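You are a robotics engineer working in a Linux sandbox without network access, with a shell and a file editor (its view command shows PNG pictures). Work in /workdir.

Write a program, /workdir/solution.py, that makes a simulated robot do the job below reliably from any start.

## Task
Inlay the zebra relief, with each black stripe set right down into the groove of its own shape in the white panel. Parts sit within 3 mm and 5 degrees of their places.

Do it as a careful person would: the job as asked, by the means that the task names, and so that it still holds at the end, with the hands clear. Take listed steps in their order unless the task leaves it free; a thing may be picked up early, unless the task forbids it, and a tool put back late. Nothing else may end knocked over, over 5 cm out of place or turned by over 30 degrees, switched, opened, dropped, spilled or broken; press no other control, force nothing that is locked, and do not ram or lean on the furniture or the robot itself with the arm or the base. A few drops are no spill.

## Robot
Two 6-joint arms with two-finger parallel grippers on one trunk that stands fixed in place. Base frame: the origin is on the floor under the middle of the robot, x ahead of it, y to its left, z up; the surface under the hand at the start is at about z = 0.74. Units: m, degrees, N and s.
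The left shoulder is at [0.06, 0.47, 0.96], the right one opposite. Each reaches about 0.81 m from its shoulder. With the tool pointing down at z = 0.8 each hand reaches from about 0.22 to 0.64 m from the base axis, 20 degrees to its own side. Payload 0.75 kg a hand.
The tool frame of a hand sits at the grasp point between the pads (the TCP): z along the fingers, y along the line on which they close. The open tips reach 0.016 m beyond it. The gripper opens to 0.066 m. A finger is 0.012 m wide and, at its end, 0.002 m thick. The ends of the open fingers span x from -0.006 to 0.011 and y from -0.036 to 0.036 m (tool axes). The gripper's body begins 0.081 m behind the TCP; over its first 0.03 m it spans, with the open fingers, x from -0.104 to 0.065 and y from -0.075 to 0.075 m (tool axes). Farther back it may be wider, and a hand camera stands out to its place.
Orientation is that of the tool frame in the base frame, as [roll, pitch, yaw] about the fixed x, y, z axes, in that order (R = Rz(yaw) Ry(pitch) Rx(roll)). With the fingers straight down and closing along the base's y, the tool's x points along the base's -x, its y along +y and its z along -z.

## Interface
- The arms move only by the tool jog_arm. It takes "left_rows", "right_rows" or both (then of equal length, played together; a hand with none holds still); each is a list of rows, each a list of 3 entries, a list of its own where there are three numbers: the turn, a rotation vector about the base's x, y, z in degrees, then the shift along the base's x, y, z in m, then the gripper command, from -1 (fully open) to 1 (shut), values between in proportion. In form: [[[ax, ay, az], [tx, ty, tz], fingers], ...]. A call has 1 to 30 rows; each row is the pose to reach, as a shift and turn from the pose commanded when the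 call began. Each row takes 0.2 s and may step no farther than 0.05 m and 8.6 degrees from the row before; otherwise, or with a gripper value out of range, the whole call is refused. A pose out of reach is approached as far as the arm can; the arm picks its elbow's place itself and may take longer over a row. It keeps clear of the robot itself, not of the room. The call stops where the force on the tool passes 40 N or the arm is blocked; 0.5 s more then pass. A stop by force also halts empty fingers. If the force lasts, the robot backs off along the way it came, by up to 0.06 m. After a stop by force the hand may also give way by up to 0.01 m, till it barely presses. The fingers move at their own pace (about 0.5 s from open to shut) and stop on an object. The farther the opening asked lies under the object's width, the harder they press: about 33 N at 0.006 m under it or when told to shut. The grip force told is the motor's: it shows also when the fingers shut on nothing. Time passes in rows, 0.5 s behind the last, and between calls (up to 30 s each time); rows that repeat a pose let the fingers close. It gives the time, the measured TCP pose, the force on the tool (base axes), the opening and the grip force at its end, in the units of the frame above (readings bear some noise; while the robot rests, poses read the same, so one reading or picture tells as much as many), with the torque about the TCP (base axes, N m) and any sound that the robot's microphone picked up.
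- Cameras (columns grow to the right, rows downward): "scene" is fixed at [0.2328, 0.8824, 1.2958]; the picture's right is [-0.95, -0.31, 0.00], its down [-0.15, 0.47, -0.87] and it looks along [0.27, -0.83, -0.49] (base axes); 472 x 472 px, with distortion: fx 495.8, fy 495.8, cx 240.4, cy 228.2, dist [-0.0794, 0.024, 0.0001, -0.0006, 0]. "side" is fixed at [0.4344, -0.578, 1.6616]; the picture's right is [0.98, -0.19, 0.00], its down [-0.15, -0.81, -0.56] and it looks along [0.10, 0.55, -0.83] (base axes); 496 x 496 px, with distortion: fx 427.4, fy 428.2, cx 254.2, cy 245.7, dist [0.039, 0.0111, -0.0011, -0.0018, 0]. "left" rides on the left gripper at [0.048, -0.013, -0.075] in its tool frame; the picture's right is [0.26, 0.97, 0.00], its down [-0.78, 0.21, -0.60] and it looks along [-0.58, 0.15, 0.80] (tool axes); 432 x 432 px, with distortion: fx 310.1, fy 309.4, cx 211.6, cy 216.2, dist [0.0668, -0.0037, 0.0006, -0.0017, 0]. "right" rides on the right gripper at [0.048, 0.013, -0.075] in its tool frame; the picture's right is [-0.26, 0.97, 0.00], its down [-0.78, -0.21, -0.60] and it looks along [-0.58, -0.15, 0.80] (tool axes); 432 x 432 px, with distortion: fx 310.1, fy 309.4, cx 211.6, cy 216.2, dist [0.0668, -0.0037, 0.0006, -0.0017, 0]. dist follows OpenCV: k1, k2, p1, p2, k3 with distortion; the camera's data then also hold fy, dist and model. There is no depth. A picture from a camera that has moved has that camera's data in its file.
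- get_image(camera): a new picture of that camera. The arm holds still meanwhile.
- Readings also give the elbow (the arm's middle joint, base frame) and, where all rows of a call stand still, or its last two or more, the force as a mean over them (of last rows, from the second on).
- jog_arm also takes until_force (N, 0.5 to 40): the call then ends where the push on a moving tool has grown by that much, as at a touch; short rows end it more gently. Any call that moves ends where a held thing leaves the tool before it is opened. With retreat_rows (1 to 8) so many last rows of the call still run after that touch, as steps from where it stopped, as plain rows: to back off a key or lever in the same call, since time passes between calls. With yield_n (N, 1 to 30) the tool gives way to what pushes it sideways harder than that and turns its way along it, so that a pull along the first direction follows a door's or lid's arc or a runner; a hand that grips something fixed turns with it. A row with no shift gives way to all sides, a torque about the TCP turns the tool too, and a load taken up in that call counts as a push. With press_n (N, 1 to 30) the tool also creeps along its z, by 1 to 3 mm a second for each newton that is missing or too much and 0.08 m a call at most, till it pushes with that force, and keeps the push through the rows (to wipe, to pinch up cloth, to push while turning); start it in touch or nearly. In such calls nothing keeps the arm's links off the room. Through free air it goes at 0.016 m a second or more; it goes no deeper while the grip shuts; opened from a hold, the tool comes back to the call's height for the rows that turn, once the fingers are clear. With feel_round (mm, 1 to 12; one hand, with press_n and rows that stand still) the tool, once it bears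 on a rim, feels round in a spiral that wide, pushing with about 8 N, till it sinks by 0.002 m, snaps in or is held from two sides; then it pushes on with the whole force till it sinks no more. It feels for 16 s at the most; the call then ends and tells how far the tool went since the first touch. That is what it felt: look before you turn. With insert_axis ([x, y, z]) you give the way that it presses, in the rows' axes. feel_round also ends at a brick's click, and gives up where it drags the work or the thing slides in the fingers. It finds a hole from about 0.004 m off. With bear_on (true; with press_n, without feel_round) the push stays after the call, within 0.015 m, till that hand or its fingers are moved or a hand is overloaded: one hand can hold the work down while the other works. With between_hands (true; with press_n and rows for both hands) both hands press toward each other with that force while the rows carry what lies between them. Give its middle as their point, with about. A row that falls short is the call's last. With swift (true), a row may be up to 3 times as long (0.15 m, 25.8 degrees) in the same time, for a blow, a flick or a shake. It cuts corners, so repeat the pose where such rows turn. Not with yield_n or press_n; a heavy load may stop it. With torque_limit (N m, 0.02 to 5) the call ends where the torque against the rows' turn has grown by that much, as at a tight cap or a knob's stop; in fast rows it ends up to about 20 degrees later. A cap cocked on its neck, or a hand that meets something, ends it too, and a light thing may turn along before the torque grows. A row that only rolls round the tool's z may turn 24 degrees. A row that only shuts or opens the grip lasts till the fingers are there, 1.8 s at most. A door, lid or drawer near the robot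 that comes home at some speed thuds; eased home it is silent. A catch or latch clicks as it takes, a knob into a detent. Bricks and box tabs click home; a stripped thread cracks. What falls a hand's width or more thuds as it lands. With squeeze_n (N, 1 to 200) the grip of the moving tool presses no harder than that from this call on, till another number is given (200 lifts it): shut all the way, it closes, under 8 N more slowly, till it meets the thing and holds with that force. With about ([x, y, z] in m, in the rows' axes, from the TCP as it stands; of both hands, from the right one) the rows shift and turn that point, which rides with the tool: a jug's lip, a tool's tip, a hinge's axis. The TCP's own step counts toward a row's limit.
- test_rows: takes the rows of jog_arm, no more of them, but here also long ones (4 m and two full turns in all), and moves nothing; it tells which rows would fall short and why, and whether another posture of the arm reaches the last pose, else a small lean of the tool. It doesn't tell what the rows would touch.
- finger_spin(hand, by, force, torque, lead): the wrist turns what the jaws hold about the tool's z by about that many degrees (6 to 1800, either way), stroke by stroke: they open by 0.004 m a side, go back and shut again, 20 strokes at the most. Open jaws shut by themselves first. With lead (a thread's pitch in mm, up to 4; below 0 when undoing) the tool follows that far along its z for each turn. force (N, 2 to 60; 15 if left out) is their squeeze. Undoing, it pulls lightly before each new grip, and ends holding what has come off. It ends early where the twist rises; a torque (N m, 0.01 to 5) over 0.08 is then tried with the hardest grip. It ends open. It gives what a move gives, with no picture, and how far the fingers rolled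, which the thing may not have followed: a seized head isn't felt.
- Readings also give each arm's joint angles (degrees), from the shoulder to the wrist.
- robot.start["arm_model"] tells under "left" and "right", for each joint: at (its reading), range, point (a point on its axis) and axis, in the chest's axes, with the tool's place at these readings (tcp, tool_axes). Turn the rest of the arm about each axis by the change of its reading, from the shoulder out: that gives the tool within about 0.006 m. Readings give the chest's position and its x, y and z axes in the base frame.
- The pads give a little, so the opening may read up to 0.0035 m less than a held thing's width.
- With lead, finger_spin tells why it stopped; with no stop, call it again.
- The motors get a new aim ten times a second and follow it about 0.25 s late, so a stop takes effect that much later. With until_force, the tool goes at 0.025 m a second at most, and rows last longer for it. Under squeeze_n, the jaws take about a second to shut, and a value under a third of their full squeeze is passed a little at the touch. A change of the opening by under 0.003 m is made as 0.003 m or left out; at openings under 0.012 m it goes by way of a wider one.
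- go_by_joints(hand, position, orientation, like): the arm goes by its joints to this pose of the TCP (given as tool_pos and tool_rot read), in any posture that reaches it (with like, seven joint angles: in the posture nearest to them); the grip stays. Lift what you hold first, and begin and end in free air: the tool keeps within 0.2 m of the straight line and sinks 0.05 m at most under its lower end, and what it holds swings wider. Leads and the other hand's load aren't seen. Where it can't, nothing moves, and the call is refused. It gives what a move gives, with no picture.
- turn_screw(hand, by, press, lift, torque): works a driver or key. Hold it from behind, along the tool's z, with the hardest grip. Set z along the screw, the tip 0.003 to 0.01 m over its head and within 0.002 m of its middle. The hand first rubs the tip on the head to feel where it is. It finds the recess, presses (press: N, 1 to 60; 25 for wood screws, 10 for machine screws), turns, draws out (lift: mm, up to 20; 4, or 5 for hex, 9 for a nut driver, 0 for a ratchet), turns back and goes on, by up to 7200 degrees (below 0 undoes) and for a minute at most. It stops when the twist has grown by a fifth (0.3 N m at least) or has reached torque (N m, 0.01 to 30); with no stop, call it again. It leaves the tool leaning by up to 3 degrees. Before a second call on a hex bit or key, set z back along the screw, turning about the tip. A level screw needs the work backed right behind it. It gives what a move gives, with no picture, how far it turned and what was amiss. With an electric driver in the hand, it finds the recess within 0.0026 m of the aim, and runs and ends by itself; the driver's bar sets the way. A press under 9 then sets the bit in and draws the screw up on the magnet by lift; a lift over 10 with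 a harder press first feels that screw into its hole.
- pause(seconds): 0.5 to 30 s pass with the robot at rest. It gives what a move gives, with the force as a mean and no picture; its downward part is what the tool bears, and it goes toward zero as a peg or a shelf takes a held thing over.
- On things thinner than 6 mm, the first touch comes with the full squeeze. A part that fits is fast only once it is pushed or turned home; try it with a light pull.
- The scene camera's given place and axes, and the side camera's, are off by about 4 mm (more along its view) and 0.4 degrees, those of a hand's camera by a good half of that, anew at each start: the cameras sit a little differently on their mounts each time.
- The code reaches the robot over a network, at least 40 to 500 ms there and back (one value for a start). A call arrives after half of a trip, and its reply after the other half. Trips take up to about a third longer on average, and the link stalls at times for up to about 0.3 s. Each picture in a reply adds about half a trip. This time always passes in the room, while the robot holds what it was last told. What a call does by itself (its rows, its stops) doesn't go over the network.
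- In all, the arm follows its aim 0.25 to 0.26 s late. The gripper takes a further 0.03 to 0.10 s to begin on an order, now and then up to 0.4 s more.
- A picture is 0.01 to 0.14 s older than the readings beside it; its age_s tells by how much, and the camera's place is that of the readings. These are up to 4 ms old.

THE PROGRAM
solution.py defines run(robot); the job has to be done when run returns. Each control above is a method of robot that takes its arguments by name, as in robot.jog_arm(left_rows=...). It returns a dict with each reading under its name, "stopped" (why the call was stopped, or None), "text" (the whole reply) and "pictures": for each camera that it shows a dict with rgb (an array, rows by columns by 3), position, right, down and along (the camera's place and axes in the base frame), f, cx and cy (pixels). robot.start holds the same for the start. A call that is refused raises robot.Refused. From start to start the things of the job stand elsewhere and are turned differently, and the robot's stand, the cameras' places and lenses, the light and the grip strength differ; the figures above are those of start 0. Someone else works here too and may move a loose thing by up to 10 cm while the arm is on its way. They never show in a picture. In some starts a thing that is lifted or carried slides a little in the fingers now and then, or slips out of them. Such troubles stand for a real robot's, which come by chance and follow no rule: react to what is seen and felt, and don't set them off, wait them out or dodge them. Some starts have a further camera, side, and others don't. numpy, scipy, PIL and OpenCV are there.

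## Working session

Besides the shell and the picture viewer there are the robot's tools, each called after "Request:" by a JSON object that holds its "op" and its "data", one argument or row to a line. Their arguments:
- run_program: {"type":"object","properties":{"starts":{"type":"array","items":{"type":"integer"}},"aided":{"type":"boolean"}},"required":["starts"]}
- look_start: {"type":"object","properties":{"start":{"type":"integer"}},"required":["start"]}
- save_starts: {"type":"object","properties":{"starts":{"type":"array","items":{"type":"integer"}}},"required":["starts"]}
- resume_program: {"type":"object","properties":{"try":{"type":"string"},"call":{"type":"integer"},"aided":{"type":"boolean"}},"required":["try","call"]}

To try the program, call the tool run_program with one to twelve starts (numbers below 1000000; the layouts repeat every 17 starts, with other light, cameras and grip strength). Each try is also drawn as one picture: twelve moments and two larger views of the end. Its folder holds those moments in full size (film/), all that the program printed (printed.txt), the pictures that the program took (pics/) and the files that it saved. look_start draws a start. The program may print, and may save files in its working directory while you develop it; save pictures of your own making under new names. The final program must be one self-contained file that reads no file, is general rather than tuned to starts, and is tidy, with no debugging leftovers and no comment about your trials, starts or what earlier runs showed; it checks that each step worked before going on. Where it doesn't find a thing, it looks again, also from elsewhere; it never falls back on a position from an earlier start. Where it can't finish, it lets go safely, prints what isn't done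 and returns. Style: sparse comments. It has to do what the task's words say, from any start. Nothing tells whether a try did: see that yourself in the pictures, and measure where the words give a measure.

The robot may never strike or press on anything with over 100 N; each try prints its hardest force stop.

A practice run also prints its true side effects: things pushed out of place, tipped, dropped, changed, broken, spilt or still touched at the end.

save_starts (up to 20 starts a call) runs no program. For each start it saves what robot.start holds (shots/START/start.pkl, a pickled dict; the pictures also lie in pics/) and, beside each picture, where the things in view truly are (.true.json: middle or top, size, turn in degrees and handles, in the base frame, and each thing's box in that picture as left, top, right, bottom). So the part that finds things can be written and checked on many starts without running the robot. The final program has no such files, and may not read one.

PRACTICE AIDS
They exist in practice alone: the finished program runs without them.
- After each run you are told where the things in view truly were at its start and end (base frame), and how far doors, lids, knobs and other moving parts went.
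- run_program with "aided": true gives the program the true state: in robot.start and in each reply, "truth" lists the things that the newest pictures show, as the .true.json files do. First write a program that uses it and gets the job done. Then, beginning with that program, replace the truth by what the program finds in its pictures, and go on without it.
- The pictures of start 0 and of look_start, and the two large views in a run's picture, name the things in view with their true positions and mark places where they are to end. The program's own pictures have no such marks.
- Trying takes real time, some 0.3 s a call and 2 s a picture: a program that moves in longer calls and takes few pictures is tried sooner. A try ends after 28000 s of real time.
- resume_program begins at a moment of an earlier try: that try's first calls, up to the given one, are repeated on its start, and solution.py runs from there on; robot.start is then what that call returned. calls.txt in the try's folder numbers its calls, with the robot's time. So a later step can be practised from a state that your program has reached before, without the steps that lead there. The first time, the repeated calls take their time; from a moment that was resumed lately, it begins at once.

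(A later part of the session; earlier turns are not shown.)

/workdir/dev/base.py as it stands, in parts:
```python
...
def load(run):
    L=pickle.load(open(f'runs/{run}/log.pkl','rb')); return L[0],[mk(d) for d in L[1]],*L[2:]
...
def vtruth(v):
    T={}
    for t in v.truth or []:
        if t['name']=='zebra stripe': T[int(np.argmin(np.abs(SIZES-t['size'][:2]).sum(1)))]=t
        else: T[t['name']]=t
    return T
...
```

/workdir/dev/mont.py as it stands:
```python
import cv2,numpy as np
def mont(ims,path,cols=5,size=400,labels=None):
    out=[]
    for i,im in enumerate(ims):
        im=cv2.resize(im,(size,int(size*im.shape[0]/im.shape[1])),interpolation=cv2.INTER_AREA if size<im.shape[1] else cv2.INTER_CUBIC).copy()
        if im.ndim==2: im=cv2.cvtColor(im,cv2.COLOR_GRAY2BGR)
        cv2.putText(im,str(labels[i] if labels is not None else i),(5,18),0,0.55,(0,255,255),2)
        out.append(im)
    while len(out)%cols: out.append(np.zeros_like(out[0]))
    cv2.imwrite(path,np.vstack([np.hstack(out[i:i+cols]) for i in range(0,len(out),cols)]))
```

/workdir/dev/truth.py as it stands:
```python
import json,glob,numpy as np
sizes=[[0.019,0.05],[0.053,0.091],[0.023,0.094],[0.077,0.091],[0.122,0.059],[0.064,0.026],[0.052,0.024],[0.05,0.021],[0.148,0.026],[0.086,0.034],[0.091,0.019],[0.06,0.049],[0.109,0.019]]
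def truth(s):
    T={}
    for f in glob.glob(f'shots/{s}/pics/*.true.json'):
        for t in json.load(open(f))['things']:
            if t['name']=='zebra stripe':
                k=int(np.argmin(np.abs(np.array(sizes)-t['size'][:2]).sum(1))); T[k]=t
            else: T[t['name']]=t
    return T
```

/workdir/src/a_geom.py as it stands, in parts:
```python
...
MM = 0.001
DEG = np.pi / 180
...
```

Request:
{"op": "run_program", "data": {
  "starts": [120,122],
  "aided": true
}}

```text
start 120: the program ran to its end; ended at 2200 s after 1014 calls; force stops 0; side effects: none; picture: runs/017_start120/film.png
truly, at the start (base frame, m): zebra stripe middle [0.487, 0.313, 0.749], turned 107.0 degrees; zebra stripe middle [0.386, 0.347, 0.749], turned 17.0 degrees; zebra stripe middle [0.468, -0.214, 0.749], turned -3.0 degrees; zebra stripe middle [0.465, 0.438, 0.749], turned -37.0 degrees; zebra stripe middle [0.272, -0.106, 0.749], turned 99.0 degrees; zebra stripe middle [0.423, -0.284, 0.749], turned 89.0 degrees; zebra stripe middle [0.559, -0.36, 0.749], turned 160.0 degrees; zebra stripe middle [0.259, 0.305, 0.749], turned 97.0 degrees; zebra stripe middle [0.281, 0.45, 0.749], turned 99.0 degrees; zebra stripe middle [0.347, 0.466, 0.749], turned 84.0 degrees; zebra stripe middle [0.385, -0.114, 0.749], turned -79.0 degrees; zebra stripe middle [0.521, -0.103, 0.749], turned -51.0 degrees; zebra stripe middle [0.34, -0.247, 0.749], turned 63.0 degrees; grooved panel middle [0.442, 0.105, 0.751], turned -90.0 degrees; zebra leaflet middle [0.689, 0.151, 0.873], turned -87.0 degrees
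truly, at the end (base frame, m): zebra stripe middle [0.476, 0.316, 0.749], turned 117.0 degrees; zebra stripe middle [0.386, 0.347, 0.749], turned 17.0 degrees; zebra stripe middle [0.468, -0.214, 0.749], turned -3.0 degrees; zebra stripe middle [0.465, 0.438, 0.749], turned -37.0 degrees; zebra stripe middle [0.272, -0.105, 0.749], turned 98.0 degrees; zebra stripe middle [0.423, -0.284, 0.749], turned 89.0 degrees; zebra stripe middle [0.339, -0.246, 0.749], turned -82.0 degrees; zebra stripe middle [0.259, 0.305, 0.749], turned 97.0 degrees; zebra stripe middle [0.275, 0.419, 0.749], turned 69.0 degrees; zebra stripe middle [0.368, 0.461, 0.749], turned -159.0 degrees; zebra stripe middle [0.381, -0.144, 0.749], turned 177.0 degrees; zebra stripe middle [0.527, -0.266, 0.749], turned 28.0 degrees; zebra stripe middle [0.532, 0.397, 0.749], turned 116.0 degrees; calyx middle [0.517, -0.44, 0.744], turned -90.0 degrees; wide petal ring middle [0.417, -0.445, 0.744], turned -90.0 degrees; small petal ring middle [0.332, -0.45, 0.744], turned -90.0 degrees
solution.py:884: RuntimeWarning: invalid value encountered in arccos
  return np.maximum(np.arccos(-holds[..., 2, 2]) - 50 * DEG, 0)
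Setback: the right arm was stopped: stopped in row 5 (right hand): the held thing left the tool; the commanded pose is now the measured one.
Setback: the fingers didn't get hold of stripe 10.

start 122: the program ran to its end; ended at 1272 s after 591 calls; force stops 0; side effects: none; picture: runs/017_start122/film.png
truly, at the start (base frame, m): zebra stripe middle [0.533, 0.255, 0.749], turned -103.0 degrees; zebra stripe middle [0.436, 0.297, 0.749], turned 17.0 degrees; zebra stripe middle [0.523, -0.242, 0.749], turned -8.0 degrees; zebra stripe middle [0.536, 0.354, 0.749], turned -42.0 degrees; zebra stripe middle [0.313, -0.197, 0.749], turned 92.0 degrees; zebra stripe middle [0.426, -0.344, 0.749], turned 86.0 degrees; zebra stripe middle [0.595, -0.197, 0.749], turned -68.0 degrees; zebra stripe middle [0.379, 0.322, 0.749], turned 74.0 degrees; zebra stripe middle [0.29, 0.286, 0.749], turned 77.0 degrees; zebra stripe middle [0.394, 0.441, 0.749], turned 86.0 degrees; zebra stripe middle [0.436, -0.191, 0.749], turned -82.0 degrees; zebra stripe middle [0.685, -0.163, 0.749], turned 24.0 degrees; zebra stripe middle [0.377, -0.196, 0.749], turned 85.0 degrees; grooved panel middle [0.492, 0.055, 0.751], turned -90.0 degrees; zebra leaflet middle [0.727, 0.117, 0.873], turned -90.0 degrees
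truly, at the end (base frame, m): zebra stripe middle [0.336, 0.395, 0.749], turned 145.0 degrees; zebra stripe middle [0.376, 0.306, 0.749], turned -39.0 degrees; zebra stripe middle [0.523, -0.242, 0.749], turned -8.0 degrees; zebra stripe middle [0.536, 0.354, 0.749], turned -42.0 degrees; zebra stripe middle [0.291, -0.197, 0.749], turned 90.0 degrees; zebra stripe middle [0.433, -0.305, 0.749], turned 126.0 degrees; zebra stripe middle [0.346, -0.302, 0.749], turned 11.0 degrees; zebra stripe middle [0.614, 0.425, 0.749], turned 27.0 degrees; zebra stripe middle [0.468, 0.376, 0.749], turned 86.0 degrees; zebra stripe middle [0.394, 0.441, 0.749], turned 86.0 degrees; zebra stripe middle [0.436, -0.191, 0.749], turned -82.0 degrees; zebra stripe middle [0.685, -0.163, 0.749], turned 24.0 degrees; zebra stripe middle [0.351, -0.195, 0.749], turned -89.0 degrees; small petal ring middle [0.382, -0.5, 0.744], turned -90.0 degrees; wide petal ring middle [0.467, -0.495, 0.744], turned -90.0 degrees; calyx middle [0.567, -0.49, 0.744], turned -90.0 degrees
solution.py:884: RuntimeWarning: invalid value encountered in arccos
  return np.maximum(np.arccos(-holds[..., 2, 2]) - 50 * DEG, 0)
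solution.py:89: RuntimeWarning: invalid value encountered in arcsin
  return np.array([np.arctan2(-T[0, 1], T[1, 1]), np.arctan2(-T[2, 0], -T[2, 2]), np.arcsin(T[2, 1])])
Setback: the fingers didn't get hold of stripe 12.
```

```bash
cd /workdir; cat > dev/ri1.py <<'E'
from base import *
for run in sys.argv[1:]:
    _,V,N,M=load(run); print(run)
    for n in N:
        t,v,kind=n[:3]
        def tr(k):
            for w in V[max(v-3,0):v][::-1]:
                T=vtruth(w)
                if k in T: return f"true tilt {T[k]['tilt']} at {T[k]['centre']}"
            return 'unseen'
        if kind=='toppled': print(f'{t:.0f} v{v} TOPPLED',n[3])
        if kind=='fallen': f=n[4]; print(f'{t:.0f} v{v}   fallen',n[3],f and f'q{f[0]:.2f} n{f[1]} tilt {np.arccos(f[2][2,2])/DEG:.0f} {f[2][:3,3]}',tr(n[3]))
        if kind=='job': print(f'{t:.0f} v{v}   job',n[3],n[4],'c%.0f'%n[5],'rest ask %.0f'%(np.arccos(min(n[7][2,2],1))/DEG) if n[7] is not None else '', n[7][:3,3] if n[7] is not None else '')
        if kind=='shut': print(f'{t:.0f} v{v}     shut',n[3],'%.1f/%.1f'%(n[4]/MM,n[5]/MM),n[6]/MM)
        if kind=='set_down': print(f'{t:.0f} v{v}     set',n[4]/MM)
        if kind in('trouble','cleared','STOP'): print(f'{t:.0f} v{v}',*n[2:])
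E
python dev/ri1.py 017_start120 017_start122 | cut -c1-170
```

```text
017_start120
106 v25     shut 9 13.2/12.8 [ 0.06 -0.68 -0.04]
115 v25     set [ 4.51  2.78 -2.24]
118 v25 TOPPLED 9
132 v28   fallen 9 q0.77 n286 tilt 0 [0.37 0.47 0.74] true tilt 0 at [0.368, 0.461, 0.749]
132 v28 cleared 9 True
145 v29     shut 12 12.5/12.7 [ 0.38 -0.69 -0.49]
152 v29     set [-0.23 -0.35 -0.97]
155 v29 TOPPLED 12
165 v32   fallen 12 q0.76 n196 tilt 89 [ 0.25 -0.19  0.75] true tilt 90 at [0.248, -0.199, 0.749]
179 v35   fallen 12 q0.79 n293 tilt 91 [ 0.25 -0.19  0.75] true tilt 90 at [0.248, -0.199, 0.749]
179 v35   job 12 right c18 rest ask 20 [ 0.31 -0.24  0.75]
190 v35     shut 12 18.7/18.0 [ 0.82  1.5  -0.51]
201 v35     set [ 2.81  1.24 -0.87]
214 v38   fallen 12 q0.82 n338 tilt 95 [ 0.31 -0.24  0.75] true tilt 90 at [0.29, -0.245, 0.749]
228 v41   fallen 12 q0.77 n322 tilt 86 [ 0.31 -0.24  0.75] true tilt 90 at [0.29, -0.245, 0.749]
228 v41   job 12 right c19 rest ask 20 [ 0.31 -0.24  0.76]
238 v41     shut 12 18.5/18.0 [ 1.1   1.6  -0.41]
245 v41     set [ 1.02 -0.27 -2.14]
261 v44   fallen 12 q0.78 n323 tilt 88 [ 0.31 -0.24  0.75] true tilt 90 at [0.293, -0.246, 0.749]
276 v47   fallen 12 q0.78 n333 tilt 86 [ 0.31 -0.24  0.75] true tilt 90 at [0.293, -0.246, 0.749]
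276 v47   job 12 right c19 rest ask 20 [ 0.31 -0.24  0.76]
286 v47     shut 12 18.0/18.0 [0.73 0.56 0.52]
294 v47     set [ 3.49  1.61 -0.49]
309 v50   fallen 12 q0.79 n331 tilt 92 [ 0.32 -0.24  0.75] true tilt 90 at [0.297, -0.244, 0.749]
323 v53   fallen 12 q0.79 n333 tilt 86 [ 0.32 -0.24  0.75] true tilt 90 at [0.297, -0.244, 0.749]
323 v53   job 12 right c20 rest ask 20 [ 0.31 -0.24  0.75]
335 v53     shut 12 18.2/18.0 [-0.88  1.7   0.37]
342 v53     set [ 1.12  0.24 -0.83]
356 v56   fallen 12 q0.76 n325 tilt 81 [ 0.31 -0.24  0.75] true tilt 90 at [0.289, -0.245, 0.749]
370 v59   fallen 12 q0.79 n319 tilt 87 [ 0.31 -0.24  0.75] true tilt 90 at [0.289, -0.245, 0.749]
370 v59   job 12 right c21 rest ask 20 [ 0.31 -0.24  0.76]
380 v59     shut 12 18.2/18.0 [1.49 1.92 0.54]
388 v59     set [ 0.54  0.6  -1.37]
403 v62   fallen 12 q0.78 n327 tilt 86 [ 0.32 -0.24  0.75] true tilt 90 at [0.299, -0.248, 0.749]
416 v65   fallen 12 q0.82 n326 tilt 88 [ 0.32 -0.24  0.75] true tilt 90 at [0.299, -0.248, 0.749]
416 v65   job 12 right c21 rest ask 20 [ 0.31 -0.24  0.75]
425 v65     shut 12 19.2/18.0 [ 1.96 -0.76 -0.51]
432 v65     set [ 0.96 -0.12 -1.82]
447 v68   fallen 12 q0.75 n309 tilt 83 [ 0.31 -0.24  0.75] true tilt 90 at [0.288, -0.247, 0.749]
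462 v71   fallen 12 q0.79 n333 tilt 86 [ 0.31 -0.24  0.75] true tilt 90 at [0.288, -0.247, 0.749]
462 v71   job 12 right c20 rest ask 20 [ 0.35 -0.14  0.76]
472 v71     shut 12 18.2/18.0 [-1.   -1.53 -1.13]
484 v71     set [ 0.4   0.05 -0.81]
505 v74   fallen 12 q0.67 n243 tilt 174 [ 0.38 -0.13  0.76] true tilt 180 at [0.366, -0.13, 0.749]
518 v77   fallen 12 q0.72 n285 tilt 175 [ 0.38 -0.13  0.76] true tilt 180 at [0.366, -0.13, 0.749]
518 v77   job 12 left c34 rest ask 94 [0.53 0.4  0.79]
533 v77     shut 12 10.8/11.1 [ 1.08 -0.87  0.52]
546 v77     set [4.45 1.   7.48]
561 v80   fallen 12 q0.87 n362 tilt 1 [0.52 0.33 0.74] true tilt 0 at [0.514, 0.325, 0.749]
561 v80 cleared 12 True
575 v81     shut 12 13.2/13.4 [ 0.4   0.68 -1.17]
587 v81     set [-0.26 -0.61 -0.85]
590 v81 TOPPLED 12
603 v84   fallen 12 q0.75 n319 tilt 87 [0.54 0.45 0.75] true tilt 90 at [0.54, 0.443, 0.749]
616 v87   fallen 12 q0.67 n292 tilt 88 [0.54 0.45 0.75] true tilt 90 at [0.54, 0.443, 0.749]
616 v87   job 12 left c13 rest ask 20 [0.53 0.4  0.75]
626 v87     shut 12 18.7/18.0 [ 0.7  -0.84  0.61]
642 v87     set [ 1.04  0.24 -1.19]
657 v90   fallen 12 q0.88 n339 tilt 1 [0.54 0.4  0.74] true tilt 0 at [0.532, 0.397, 0.749]
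657 v90 cleared 12 True
672 v91     shut 6 11.5/11.5 [ 1.85 -0.65  0.09]
684 v91     set [-0.52  0.21 -0.25]
688 v91 TOPPLED 6
696 v94   fallen 6 q0.92 n221 tilt 1 [ 0.35 -0.24  0.74] true tilt 0 at [0.339, -0.246, 0.749]
696 v94 cleared 6 True
706 v95     shut 10 11.5/11.4 [ 2.38  1.8  -0.27]
716 v95     set [ 0.02  1.25 -0.8 ]
718 v95 TOPPLED 10
730 v98   fallen 10 q0.74 n272 tilt 94 [ 0.39 -0.11  0.75] true tilt 90 at [0.385, -0.123, 0.747]
744 v101   fallen 10 q0.70 n272 tilt 85 [ 0.39 -0.11  0.75] true tilt 90 at [0.385, -0.123, 0.747]
744 v101   job 10 right c15 rest ask 20 [ 0.39 -0.12  0.75]
761 v101     shut 10 18.7/18.0 [ 0.26 -0.17 -1.47]
780 v101     set [ 1.32 -0.84  0.73]
799 v104   fallen 10 q0.72 n290 tilt 77 [ 0.4  -0.12  0.75] true tilt 90 at [0.398, -0.123, 0.747]
814 v107   fallen 10 q0.78 n285 tilt 89 [ 0.4  -0.12  0.75] true tilt 90 at [0.398, -0.123, 0.747]
814 v107   job 10 right c16 rest ask 20 [ 0.39 -0.12  0.75]
829 v107     shut 10 18.0/18.0 [0.49 0.49 3.11]
831 v107 STOP stopped in row 5 (right hand): the held thing left the tool; the commanded pose is now the measured one []
831 v107 trouble 10 the right arm was stopped: stopped in row 5 (right hand): the held thing left the tool; the commanded pose is now the measured one
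843 v110   fallen 10 q0.75 n292 tilt 84 [ 0.39 -0.12  0.75] true tilt 90 at [0.394, -0.125, 0.747]
857 v113   fallen 10 q0.70 n275 tilt 85 [ 0.39 -0.12  0.75] true tilt 90 at [0.394, -0.125, 0.747]
857 v113   job 10 right c16 rest ask 20 [ 0.35 -0.1   0.76]
866 v113     shut 10 18.2/18.0 [-0.65 -0.17 -1.72]
874 v113     set [0.33 1.27 0.21]
889 v116   fallen 10 q0.69 n286 tilt 76 [ 0.36 -0.1   0.75] true tilt 90 at [0.36, -0.1, 0.747]
903 v119   fallen 10 q0.70 n275 tilt 85 [ 0.36 -0.1   0.75] true tilt 90 at [0.36, -0.1, 0.747]
903 v119   job 10 right c16 rest ask 20 [ 0.37 -0.12  0.75]
912 v119     shut 10 18.5/18.0 [ 0.02  1.23 -0.09]
921 v119     set [-1.46  1.99 -1.36]
936 v122   fallen 10 q0.75 n292 tilt 80 [ 0.38 -0.11  0.75] true tilt 90 at [0.378, -0.118, 0.747]
950 v125   fallen 10 q0.72 n283 tilt 85 [ 0.38 -0.11  0.75] true tilt 90 at [0.378, -0.118, 0.747]
950 v125   job 10 right c18 rest ask 20 [ 0.37 -0.12  0.75]
965 v125     shut 10 18.7/18.0 [ 0.66  0.77 -0.93]
981 v125     set [ 0.    0.88 -2.14]
1001 v128   fallen 10 q0.71 n278 tilt 77 [ 0.38 -0.11  0.75] true tilt 90 at [0.38, -0.117, 0.747]
1015 v131   fallen 10 q0.77 n289 tilt 89 [ 0.38 -0.12  0.75] true tilt 90 at [0.38, -0.117, 0.747]
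1015 v131   job 10 right c18 rest ask 20 [ 0.37 -0.12  0.75]
1025 v131     shut 10 18.5/18.0 [-0.09  0.57 -0.94]
1038 v131     set [-0.61  2.92  0.73]
1052 v134   fallen 10 q0.89 n331 tilt 1 [ 0.37 -0.12  0.74] true tilt 0 at [0.36, -0.131, 0.749]
1052 v134 cleared 10 True
1066 v135     shut 8 12.5/12.8 [ 0.75 -1.05 -0.58]
1078 v135     set [ 1.71 -0.12 -2.57]
1081 v135 TOPPLED 8
1095 v138   fallen 8 q0.83 n475 tilt 1 [0.32 0.4  0.74] true tilt 0 at [0.318, 0.406, 0.749]
1095 v138 cleared 8 True
1111 v139     shut 10 11.0/11.4 [0.11 1.33 0.04]
1122 v139     set [-0.31  1.24  0.21]
1125 v139 TOPPLED 10
1144 v142   fallen 10 q0.74 n260 tilt 90 [ 0.42 -0.08  0.75] true tilt 90 at [0.408, -0.085, 0.747]
1157 v145   fallen 10 q0.75 n292 tilt 92 [ 0.42 -0.08  0.75] true tilt 90 at [0.408, -0.085, 0.747]
1157 v145   job 10 right c15 rest ask 20 [ 0.39 -0.12  0.75]
1168 v145     shut 10 19.0/18.0 [1.32 2.45 1.06]
1179 v145     set [2.31 2.2  1.49]
1201 v148   fallen 10 q0.80 n290 tilt 88 [ 0.4  -0.11  0.75] true tilt 90 at [0.403, -0.116, 0.747]
1215 v151   fallen 10 q0.67 n266 tilt 87 [ 0.4  -0.11  0.75] true tilt 90 at [0.403, -0.116, 0.747]
1215 v151   job 10 right c16 rest ask 20 [ 0.39 -0.14  0.75]
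1224 v151     shut 10 18.5/18.0 [-1.06 -0.54 -0.93]
1233 v151     set [ 0.03  1.74 -1.95]
1248 v154   fallen 10 q0.83 n291 tilt 89 [ 0.38 -0.15  0.75] true tilt 90 at [0.362, -0.157, 0.749]
1263 v157   fallen 10 q0.74 n286 tilt 86 [ 0.38 -0.15  0.75] true tilt 90 at [0.362, -0.157, 0.749]
1263 v157   job 10 right c17 rest ask 20 [ 0.37 -0.14  0.75]
1278 v157     shut 10 18.5/18.0 [ 0.36  0.79 -0.64]
1290 v157     set [1.42 1.63 0.07]
1303 v160   fallen 10 q0.77 n273 tilt 86 [ 0.38 -0.14  0.75] true tilt 90 at [0.381, -0.138, 0.749]
1317 v163   fallen 10 q0.67 n274 tilt 81 [ 0.38 -0.14  0.75] true tilt 90 at [0.381, -0.138, 0.749]
1317 v163   job 10 right c17 rest ask 20 [ 0.33 -0.32  0.75]
1333 v163     shut 10 17.3/18.0 [2.28 1.14 2.29]
1348 v163     set [ 0.54  0.03 -0.78]
1364 v166   fallen 10 q0.77 n275 tilt 91 [ 0.34 -0.32  0.75] true tilt 90 at [0.328, -0.333, 0.749]
1378 v169   fallen 10 q0.67 n263 tilt 97 [ 0.33 -0.32  0.75] true tilt 90 at [0.328, -0.333, 0.749]
1378 v169   job 10 right c17 rest ask 20 [ 0.39 -0.18  0.75]
1395 v169     shut 10 11.0/18.0 [4.13 1.3  5.51]
1395 v169 trouble 10 the fingers didn't get hold of stripe 10
1409 v172   fallen 10 q0.76 n309 tilt 80 [ 0.34 -0.32  0.75] true tilt 90 at [0.331, -0.33, 0.749]
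1423 v175   fallen 10 q0.74 n274 tilt 88 [ 0.34 -0.32  0.75] true tilt 90 at [0.331, -0.33, 0.749]
1423 v175   job 10 right c18 rest ask 20 [ 0.33 -0.32  0.76]
1435 v175     shut 10 18.7/18.0 [ 0.87  0.42 -0.19]
1443 v175     set [ 0.78  1.47 -1.18]
1455 v178   fallen 10 q0.84 n308 tilt 91 [ 0.34 -0.32  0.75] true tilt 90 at [0.331, -0.334, 0.749]
1466 v181   fallen 10 q0.74 n270 tilt 87 [ 0.34 -0.32  0.75] true tilt 90 at [0.331, -0.334, 0.749]
1466 v181   job 10 right c18 rest ask 20 [ 0.39 -0.18  0.76]
1477 v181     shut 10 18.7/18.0 [2.05 0.79 0.01]
1486 v181     set [ 0.97  1.79 -1.23]
1499 v184   fallen 10 q0.75 n268 tilt 86 [ 0.4  -0.18  0.75] true tilt 90 at [0.396, -0.177, 0.749]
1512 v187   fallen 10 q0.72 n280 tilt 83 [ 0.4  -0.18  0.75] true tilt 90 at [0.396, -0.177, 0.749]
1512 v187   job 10 right c17 rest ask 20 [ 0.39 -0.18  0.76]
1521 v187     shut 10 18.0/18.0 [ 2.44  1.9  -0.06]
1528 v187     set [ 0.38  2.17 -0.87]
1541 v190   fallen 10 q0.76 n271 tilt 83 [ 0.39 -0.17  0.75] true tilt 90 at [0.395, -0.175, 0.749]
1555 v193   fallen 10 q0.67 n284 tilt 82 [ 0.4  -0.17  0.75] true tilt 90 at [0.395, -0.175, 0.749]
1555 v193   job 10 right c18 rest ask 20 [ 0.39 -0.18  0.76]
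1570 v193     shut 10 18.0/18.0 [-0.6   0.11 -2.03]
1585 v193     set [-0.26 -0.48 -0.79]
1600 v196   fallen 10 q0.73 n296 tilt 78 [ 0.4  -0.17  0.75] true tilt 90 at [0.389, -0.17, 0.749]
1615 v199   fallen 10 q0.68 n282 tilt 79 [ 0.4  -0.18  0.75] true tilt 90 at [0.389, -0.17, 0.749]
1615 v199 cleared 10 False
1631 v200     shut 8 12.5/12.8 [-0.07 -0.55 -0.38]
1643 v200     set [ 0.9  -0.73 -1.94]
1646 v200 TOPPLED 8
1654 v203   fallen 8 q0.80 n420 tilt 1 [0.28 0.43 0.74] true tilt 0 at [0.275, 0.419, 0.749]
1654 v203   job 10 right c15 rest ask 20 [ 0.39 -0.18  0.75]
1667 v203     shut 10 17.8/18.0 [ 0.93  1.74 -0.68]
1682 v203     set [-0.    0.12 -0.3 ]
1703 v206   fallen 10 q0.74 n281 tilt 82 [ 0.4  -0.17  0.75] true tilt 90 at [0.4, -0.18, 0.749]
1716 v209   fallen 10 q0.65 n264 tilt 76 [ 0.4  -0.18  0.75] true tilt 90 at [0.4, -0.18, 0.749]
1716 v209   job 10 right c16 rest ask 20 [ 0.39 -0.18  0.75]
1731 v209     shut 10 17.3/18.0 [ 0.62  1.04 -0.15]
1748 v209     set [ 0.64 -0.35 -1.05]
1769 v212   fallen 10 q0.76 n291 tilt 81 [ 0.39 -0.17  0.75] true tilt 90 at [0.392, -0.179, 0.749]
1780 v215   fallen 10 q0.75 n282 tilt 89 [ 0.39 -0.18  0.75] true tilt 90 at [0.392, -0.179, 0.749]
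1780 v215   job 10 right c16 rest ask 20 [ 0.39 -0.18  0.75]
1789 v215     shut 10 18.5/18.0 [-0.67  1.45  0.28]
1797 v215     set [-0.93  1.18 -0.55]
1811 v218   fallen 10 q0.75 n265 tilt 88 [ 0.4  -0.18  0.75] true tilt 90 at [0.403, -0.18, 0.749]
1824 v221   fallen 10 q0.77 n281 tilt 86 [ 0.4  -0.18  0.75] true tilt 90 at [0.403, -0.18, 0.749]
1824 v221   job 10 right c18 rest ask 20 [ 0.39 -0.18  0.75]
1832 v221     shut 10 18.5/18.0 [ 0.7   1.42 -0.42]
1840 v221     set [ 0.45  0.79 -0.9 ]
1855 v224   fallen 10 q0.74 n268 tilt 84 [ 0.4  -0.18  0.75] true tilt 90 at [0.398, -0.179, 0.749]
1868 v227   fallen 10 q0.68 n272 tilt 82 [ 0.4  -0.17  0.75] true tilt 90 at [0.398, -0.179, 0.749]
1868 v227   job 10 right c16 rest ask 20 [ 0.35 -0.1   0.75]
1880 v227     shut 10 18.0/18.0 [1.3  2.25 1.18]
1888 v227     set [-1.02  0.66 -1.61]
1904 v230   fallen 10 q0.82 n296 tilt 89 [ 0.36 -0.1   0.75] true tilt 90 at [0.357, -0.101, 0.749]
1917 v233   fallen 10 q0.68 n273 tilt 80 [ 0.36 -0.1   0.75] true tilt 90 at [0.357, -0.101, 0.749]
1917 v233   job 10 right c18 rest ask 20 [ 0.33 -0.32  0.75]
1926 v233     shut 10 18.0/18.0 [-0.3  -0.09 -1.47]
1936 v233     set [ 1.49  0.18 -0.62]
1948 v236   fallen 10 q0.81 n307 tilt 91 [ 0.34 -0.32  0.75] true tilt 90 at [0.328, -0.331, 0.749]
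1961 v239   fallen 10 q0.71 n276 tilt 88 [ 0.34 -0.32  0.75] true tilt 90 at [0.328, -0.331, 0.749]
1961 v239   job 10 right c18 rest ask 20 [ 0.33 -0.32  0.75]
1972 v239     shut 10 19.0/18.0 [-0.18  0.78 -0.33]
1980 v239     set [ 0.65  0.82 -1.14]
1992 v242   fallen 10 q0.75 n269 tilt 90 [ 0.34 -0.32  0.75] true tilt 90 at [0.33, -0.335, 0.749]
2006 v245   fallen 10 q0.74 n279 tilt 92 [ 0.34 -0.32  0.75] true tilt 90 at [0.33, -0.335, 0.749]
2006 v245   job 10 right c18 rest ask 20 [ 0.39 -0.18  0.76]
2023 v245     shut 10 18.7/18.0 [-0.68 -0.41  0.  ]
2043 v245     set [ 1.15  0.51 -1.5 ]
2062 v248   fallen 10 q0.77 n276 tilt 84 [ 0.4  -0.18  0.75] true tilt 90 at [0.395, -0.179, 0.749]
2073 v251   fallen 10 q0.76 n278 tilt 88 [ 0.39 -0.18  0.75] true tilt 90 at [0.395, -0.179, 0.749]
2073 v251   job 10 right c18 rest ask 20 [ 0.39 -0.14  0.75]
2089 v251     shut 10 18.0/18.0 [0.81 0.99 2.2 ]
2098 v251     set [-0.34 -0.29 -1.16]
2112 v254   fallen 10 q0.92 n324 tilt 1 [ 0.39 -0.14  0.74] true tilt 0 at [0.381, -0.144, 0.749]
2112 v254 cleared 8 True
2122 v255     shut 11 12.2/12.3 [-0.8   1.5  -1.34]
2140 v255     set [-0.12  1.05 -0.52]
2144 v255 TOPPLED 11
2154 v258   fallen 11 q0.72 n226 tilt 84 [ 0.51 -0.05  0.75] true tilt 90 at [0.5, -0.064, 0.752]
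2166 v261   fallen 11 q0.71 n228 tilt 90 [ 0.51 -0.05  0.75] true tilt 90 at [0.5, -0.064, 0.752]
2166 v261   job 11 right c16 rest ask 20 [ 0.53 -0.26  0.75]
2177 v261     shut 11 18.5/18.0 [1.98 1.51 0.46]
2187 v261     set [ 3.27 -2.02  0.25]
2200 v264   fallen 11 q0.91 n279 tilt 2 [ 0.54 -0.26  0.74] true tilt 0 at [0.527, -0.266, 0.749]
2200 v264 cleared 11 True
017_start122
128 v27     shut 1 12.2/12.7 [ 2.52  1.11 -0.36]
142 v27     set [ 1.3   0.13 -0.44]
144 v27 TOPPLED 1
155 v30   fallen 1 q0.80 n304 tilt 1 [0.38 0.3  0.74] true tilt 0 at [0.376, 0.306, 0.749]
155 v30 cleared 1 True
168 v31     shut 8 11.9/12.3 [ 0.11 -0.23 -0.96]
182 v31     set [ 4.29 -1.75 -0.99]
185 v31 TOPPLED 8
200 v34   fallen 8 q0.71 n350 tilt 90 [0.39 0.25 0.75] true tilt 90 at [0.382, 0.239, 0.753]
215 v37   fallen 8 q0.66 n379 tilt 91 [0.39 0.25 0.75] true tilt 90 at [0.382, 0.239, 0.753]
215 v37   job 8 left c18 rest ask 30 [0.51 0.44 0.76]
231 v37     shut 8 18.0/18.0 [ 0.31 -0.62 -0.62]
243 v37     set [ 1.69  0.28 -2.68]
257 v40   fallen 8 q0.67 n373 tilt 90 [0.51 0.45 0.75] true tilt 90 at [0.516, 0.459, 0.753]
271 v43   fallen 8 q0.65 n322 tilt 93 [0.51 0.45 0.75] true tilt 90 at [0.516, 0.459, 0.753]
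271 v43   job 8 left c17 rest ask 20 [0.47 0.38 0.75]
283 v43     shut 8 18.4/18.0 [ 1.01 -1.17 -0.09]
292 v43     set [1.7  0.52 0.12]
305 v46   fallen 8 q0.90 n453 tilt 0 [0.47 0.38 0.74] true tilt 0 at [0.468, 0.376, 0.749]
305 v46 cleared 8 True
316 v47     shut 0 13.3/13.0 [-0.42  0.76 -1.44]
325 v47     set [ 2.44 -0.8  -0.54]
328 v47 TOPPLED 0
337 v50   fallen 0 q0.83 n208 tilt 1 [0.34 0.39 0.74] true tilt 0 at [0.336, 0.395, 0.749]
337 v50 cleared 0 True
354 v51     shut 6 14.4/14.6 [-0.29 -0.54  3.08]
368 v51     set [ 0.08  0.79 -1.71]
372 v51 TOPPLED 6
382 v54   fallen 6 q0.88 n220 tilt 1 [ 0.35 -0.31  0.74] true tilt 0 at [0.346, -0.302, 0.749]
382 v54 cleared 6 True
392 v55     shut 5 14.4/13.5 [ 0.3   0.06 -0.12]
405 v55     set [-0.63  0.48 -0.07]
408 v55 TOPPLED 5
419 v58   fallen 5 q0.89 n270 tilt 1 [ 0.44 -0.31  0.74] true tilt 0 at [0.433, -0.305, 0.749]
419 v58 cleared 5 True
434 v59     shut 12 11.5/11.9 [1.27 0.18 0.59]
450 v59     set [ 1.34  0.76 -0.99]
452 v59 TOPPLED 12
464 v62   fallen 12 q0.76 n338 tilt 81 [ 0.39 -0.19  0.75] true tilt 90 at [0.382, -0.186, 0.749]
476 v65   fallen 12 q0.73 n300 tilt 87 [ 0.39 -0.19  0.75] true tilt 90 at [0.382, -0.186, 0.749]
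476 v65   job 12 right c15 rest ask 20 [ 0.59 -0.34  0.75]
487 v65     shut 12 18.4/18.0 [1.78 1.37 0.77]
495 v65     set [-0.07 -0.44 -0.43]
507 v68   fallen 12 q0.91 n365 tilt 0 [ 0.59 -0.34  0.74] true tilt 0 at [0.588, -0.336, 0.749]
507 v68 cleared 12 True
520 v69     shut 4 13.7/13.4 [-0.59 -0.84 -1.19]
540 v69     set [1.29 2.76 1.16]
543 v69 TOPPLED 4
560 v72   fallen 4 q0.84 n468 tilt 0 [ 0.33 -0.2   0.74] true tilt 0 at [0.322, -0.199, 0.749]
560 v72 cleared 4 True
576 v73     shut 7 11.9/11.5 [2.58 0.1  0.92]
584 v73     set [ 1.69  0.5  -1.33]
586 v73 TOPPLED 7
596 v76   fallen 7 q0.76 n184 tilt 86 [0.5  0.26 0.75] true tilt 90 at [0.501, 0.255, 0.746]
607 v79   fallen 7 q0.76 n184 tilt 90 [0.5  0.26 0.75] true tilt 90 at [0.501, 0.255, 0.746]
607 v79   job 7 left c12 rest ask 20 [0.59 0.34 0.75]
623 v79     shut 7 18.7/18.0 [ 1.17  1.42 -1.49]
641 v79     set [ 1.13  0.1  -0.18]
660 v82   fallen 7 q0.73 n167 tilt 91 [0.6  0.34 0.75] true tilt 90 at [0.595, 0.332, 0.746]
671 v85   fallen 7 q0.69 n181 tilt 97 [0.6  0.34 0.75] true tilt 90 at [0.595, 0.332, 0.746]
671 v85   job 7 left c14 rest ask 30 [0.59 0.34 0.75]
681 v85     shut 7 18.4/18.0 [-0.27 -0.91 -1.45]
689 v85     set [ 0.26  0.32 -1.31]
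702 v88   fallen 7 q0.79 n184 tilt 89 [0.59 0.34 0.75] true tilt 90 at [0.594, 0.332, 0.746]
713 v91   fallen 7 q0.79 n193 tilt 93 [0.59 0.34 0.75] true tilt 90 at [0.594, 0.332, 0.746]
713 v91   job 7 left c14 rest ask 20 [0.61 0.42 0.75]
724 v91     shut 7 19.1/18.0 [-0.26 -0.03 -0.34]
732 v91     set [0.42 0.42 0.27]
746 v94   fallen 7 q0.81 n186 tilt 91 [0.61 0.42 0.75] true tilt 90 at [0.619, 0.418, 0.746]
757 v97   fallen 7 q0.76 n187 tilt 89 [0.62 0.42 0.75] true tilt 90 at [0.619, 0.418, 0.746]
757 v97   job 7 left c15 rest ask 22 [0.61 0.42 0.76]
773 v97     shut 7 18.7/18.0 [ 2.13 -0.92 -0.11]
789 v97     set [ 1.74  1.63 -0.96]
806 v100   fallen 7 q0.71 n176 tilt 90 [0.61 0.42 0.75] true tilt 90 at [0.609, 0.416, 0.746]
818 v103   fallen 7 q0.76 n190 tilt 92 [0.61 0.42 0.75] true tilt 90 at [0.609, 0.416, 0.746]
818 v103   job 7 left c14 rest ask 20 [0.61 0.42 0.75]
834 v103     shut 7 18.7/18.0 [0.05 0.46 0.23]
853 v103     set [ 1.16 -0.74 -2.76]
872 v106   fallen 7 q0.76 n170 tilt 91 [0.61 0.41 0.75] true tilt 90 at [0.614, 0.407, 0.746]
883 v109   fallen 7 q0.74 n184 tilt 91 [0.61 0.41 0.75] true tilt 90 at [0.614, 0.407, 0.746]
883 v109   job 7 left c13 rest ask 20 [0.61 0.4  0.75]
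893 v109     shut 7 19.1/18.0 [-0.29 -0.13 -0.64]
908 v109     set [ 2.53 -0.55  0.38]
923 v112   fallen 7 q0.71 n177 tilt 79 [0.62 0.4  0.75] true tilt 90 at [0.627, 0.409, 0.746]
935 v115   fallen 7 q0.69 n183 tilt 82 [0.62 0.4  0.75] true tilt 90 at [0.627, 0.409, 0.746]
935 v115   job 7 left c17 rest ask 40 [0.63 0.4  0.75]
945 v115     shut 7 17.6/18.0 [ 0.18 -0.43 -0.68]
953 v115     set [ 1.67  2.09 -0.89]
966 v118   fallen 7 q0.76 n181 tilt 93 [0.63 0.4  0.75] true tilt 90 at [0.638, 0.399, 0.746]
978 v121   fallen 7 q0.79 n187 tilt 92 [0.63 0.4  0.75] true tilt 90 at [0.638, 0.399, 0.746]
978 v121   job 7 left c17 rest ask 40 [0.61 0.4  0.76]
995 v121     shut 7 17.3/18.0 [-0.06  0.3   0.09]
1013 v121     set [ 0.6  -0.38 -1.84]
1032 v124   fallen 7 q0.74 n168 tilt 90 [0.62 0.4  0.75] true tilt 90 at [0.62, 0.394, 0.746]
1043 v127   fallen 7 q0.79 n185 tilt 90 [0.62 0.4  0.75] true tilt 90 at [0.62, 0.394, 0.746]
1043 v127   job 7 left c16 rest ask 30 [0.61 0.4  0.75]
1054 v127     shut 7 18.0/18.0 [ 1.49 -0.51  1.85]
1069 v127     set [-0.16  0.14 -3.06]
1084 v130   fallen 7 q0.72 n182 tilt 80 [0.62 0.4  0.75] true tilt 90 at [0.621, 0.412, 0.746]
1096 v133   fallen 7 q0.66 n180 tilt 82 [0.62 0.4  0.75] true tilt 90 at [0.621, 0.412, 0.746]
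1096 v133   job 7 left c16 rest ask 30 [0.61 0.4  0.75]
1107 v133     shut 7 17.3/18.0 [ 1.01 -0.27 -1.17]
1125 v133     set [ 0.48  0.89 -0.87]
1140 v136   fallen 7 q0.77 n189 tilt 85 [0.62 0.41 0.75] true tilt 90 at [0.619, 0.418, 0.746]
1152 v139   fallen 7 q0.67 n163 tilt 89 [0.62 0.41 0.75] true tilt 90 at [0.619, 0.418, 0.746]
1152 v139 cleared 7 False
1165 v140     shut 12 11.5/11.9 [ 1.2   0.34 -0.29]
1174 v140     set [ 1.14  0.56 -1.79]
1178 v140 TOPPLED 12
1190 v143   fallen 12 q0.80 n257 tilt 108 [ 0.36 -0.2   0.75] true tilt 112 at [0.362, -0.198, 0.748]
1203 v146   fallen 12 q0.72 n247 tilt 113 [ 0.36 -0.2   0.75] true tilt 112 at [0.362, -0.198, 0.748]
1203 v146   job 7 left c13 rest ask 20 [0.61 0.42 0.75]
1220 v146     shut 7 18.4/18.0 [ 1.38 -1.04  1.27]
1229 v146     set [ 2.34  1.91 -2.91]
1242 v149   fallen 7 q0.80 n188 tilt 1 [0.61 0.42 0.74] true tilt 0 at [0.614, 0.425, 0.749]
1242 v149   job 12 right c18 rest ask 20 [ 0.59 -0.24  0.75]
1256 v149     shut 12 0.0/18.0 [0.63 0.64 1.51]
1256 v149 trouble 12 the fingers didn't get hold of stripe 12
1272 v152   fallen 12 q0.50 n169 tilt 3 [ 0.31 -0.19  0.74] true tilt 90 at [0.351, -0.195, 0.749]
1272 v152 cleared 12 False
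```

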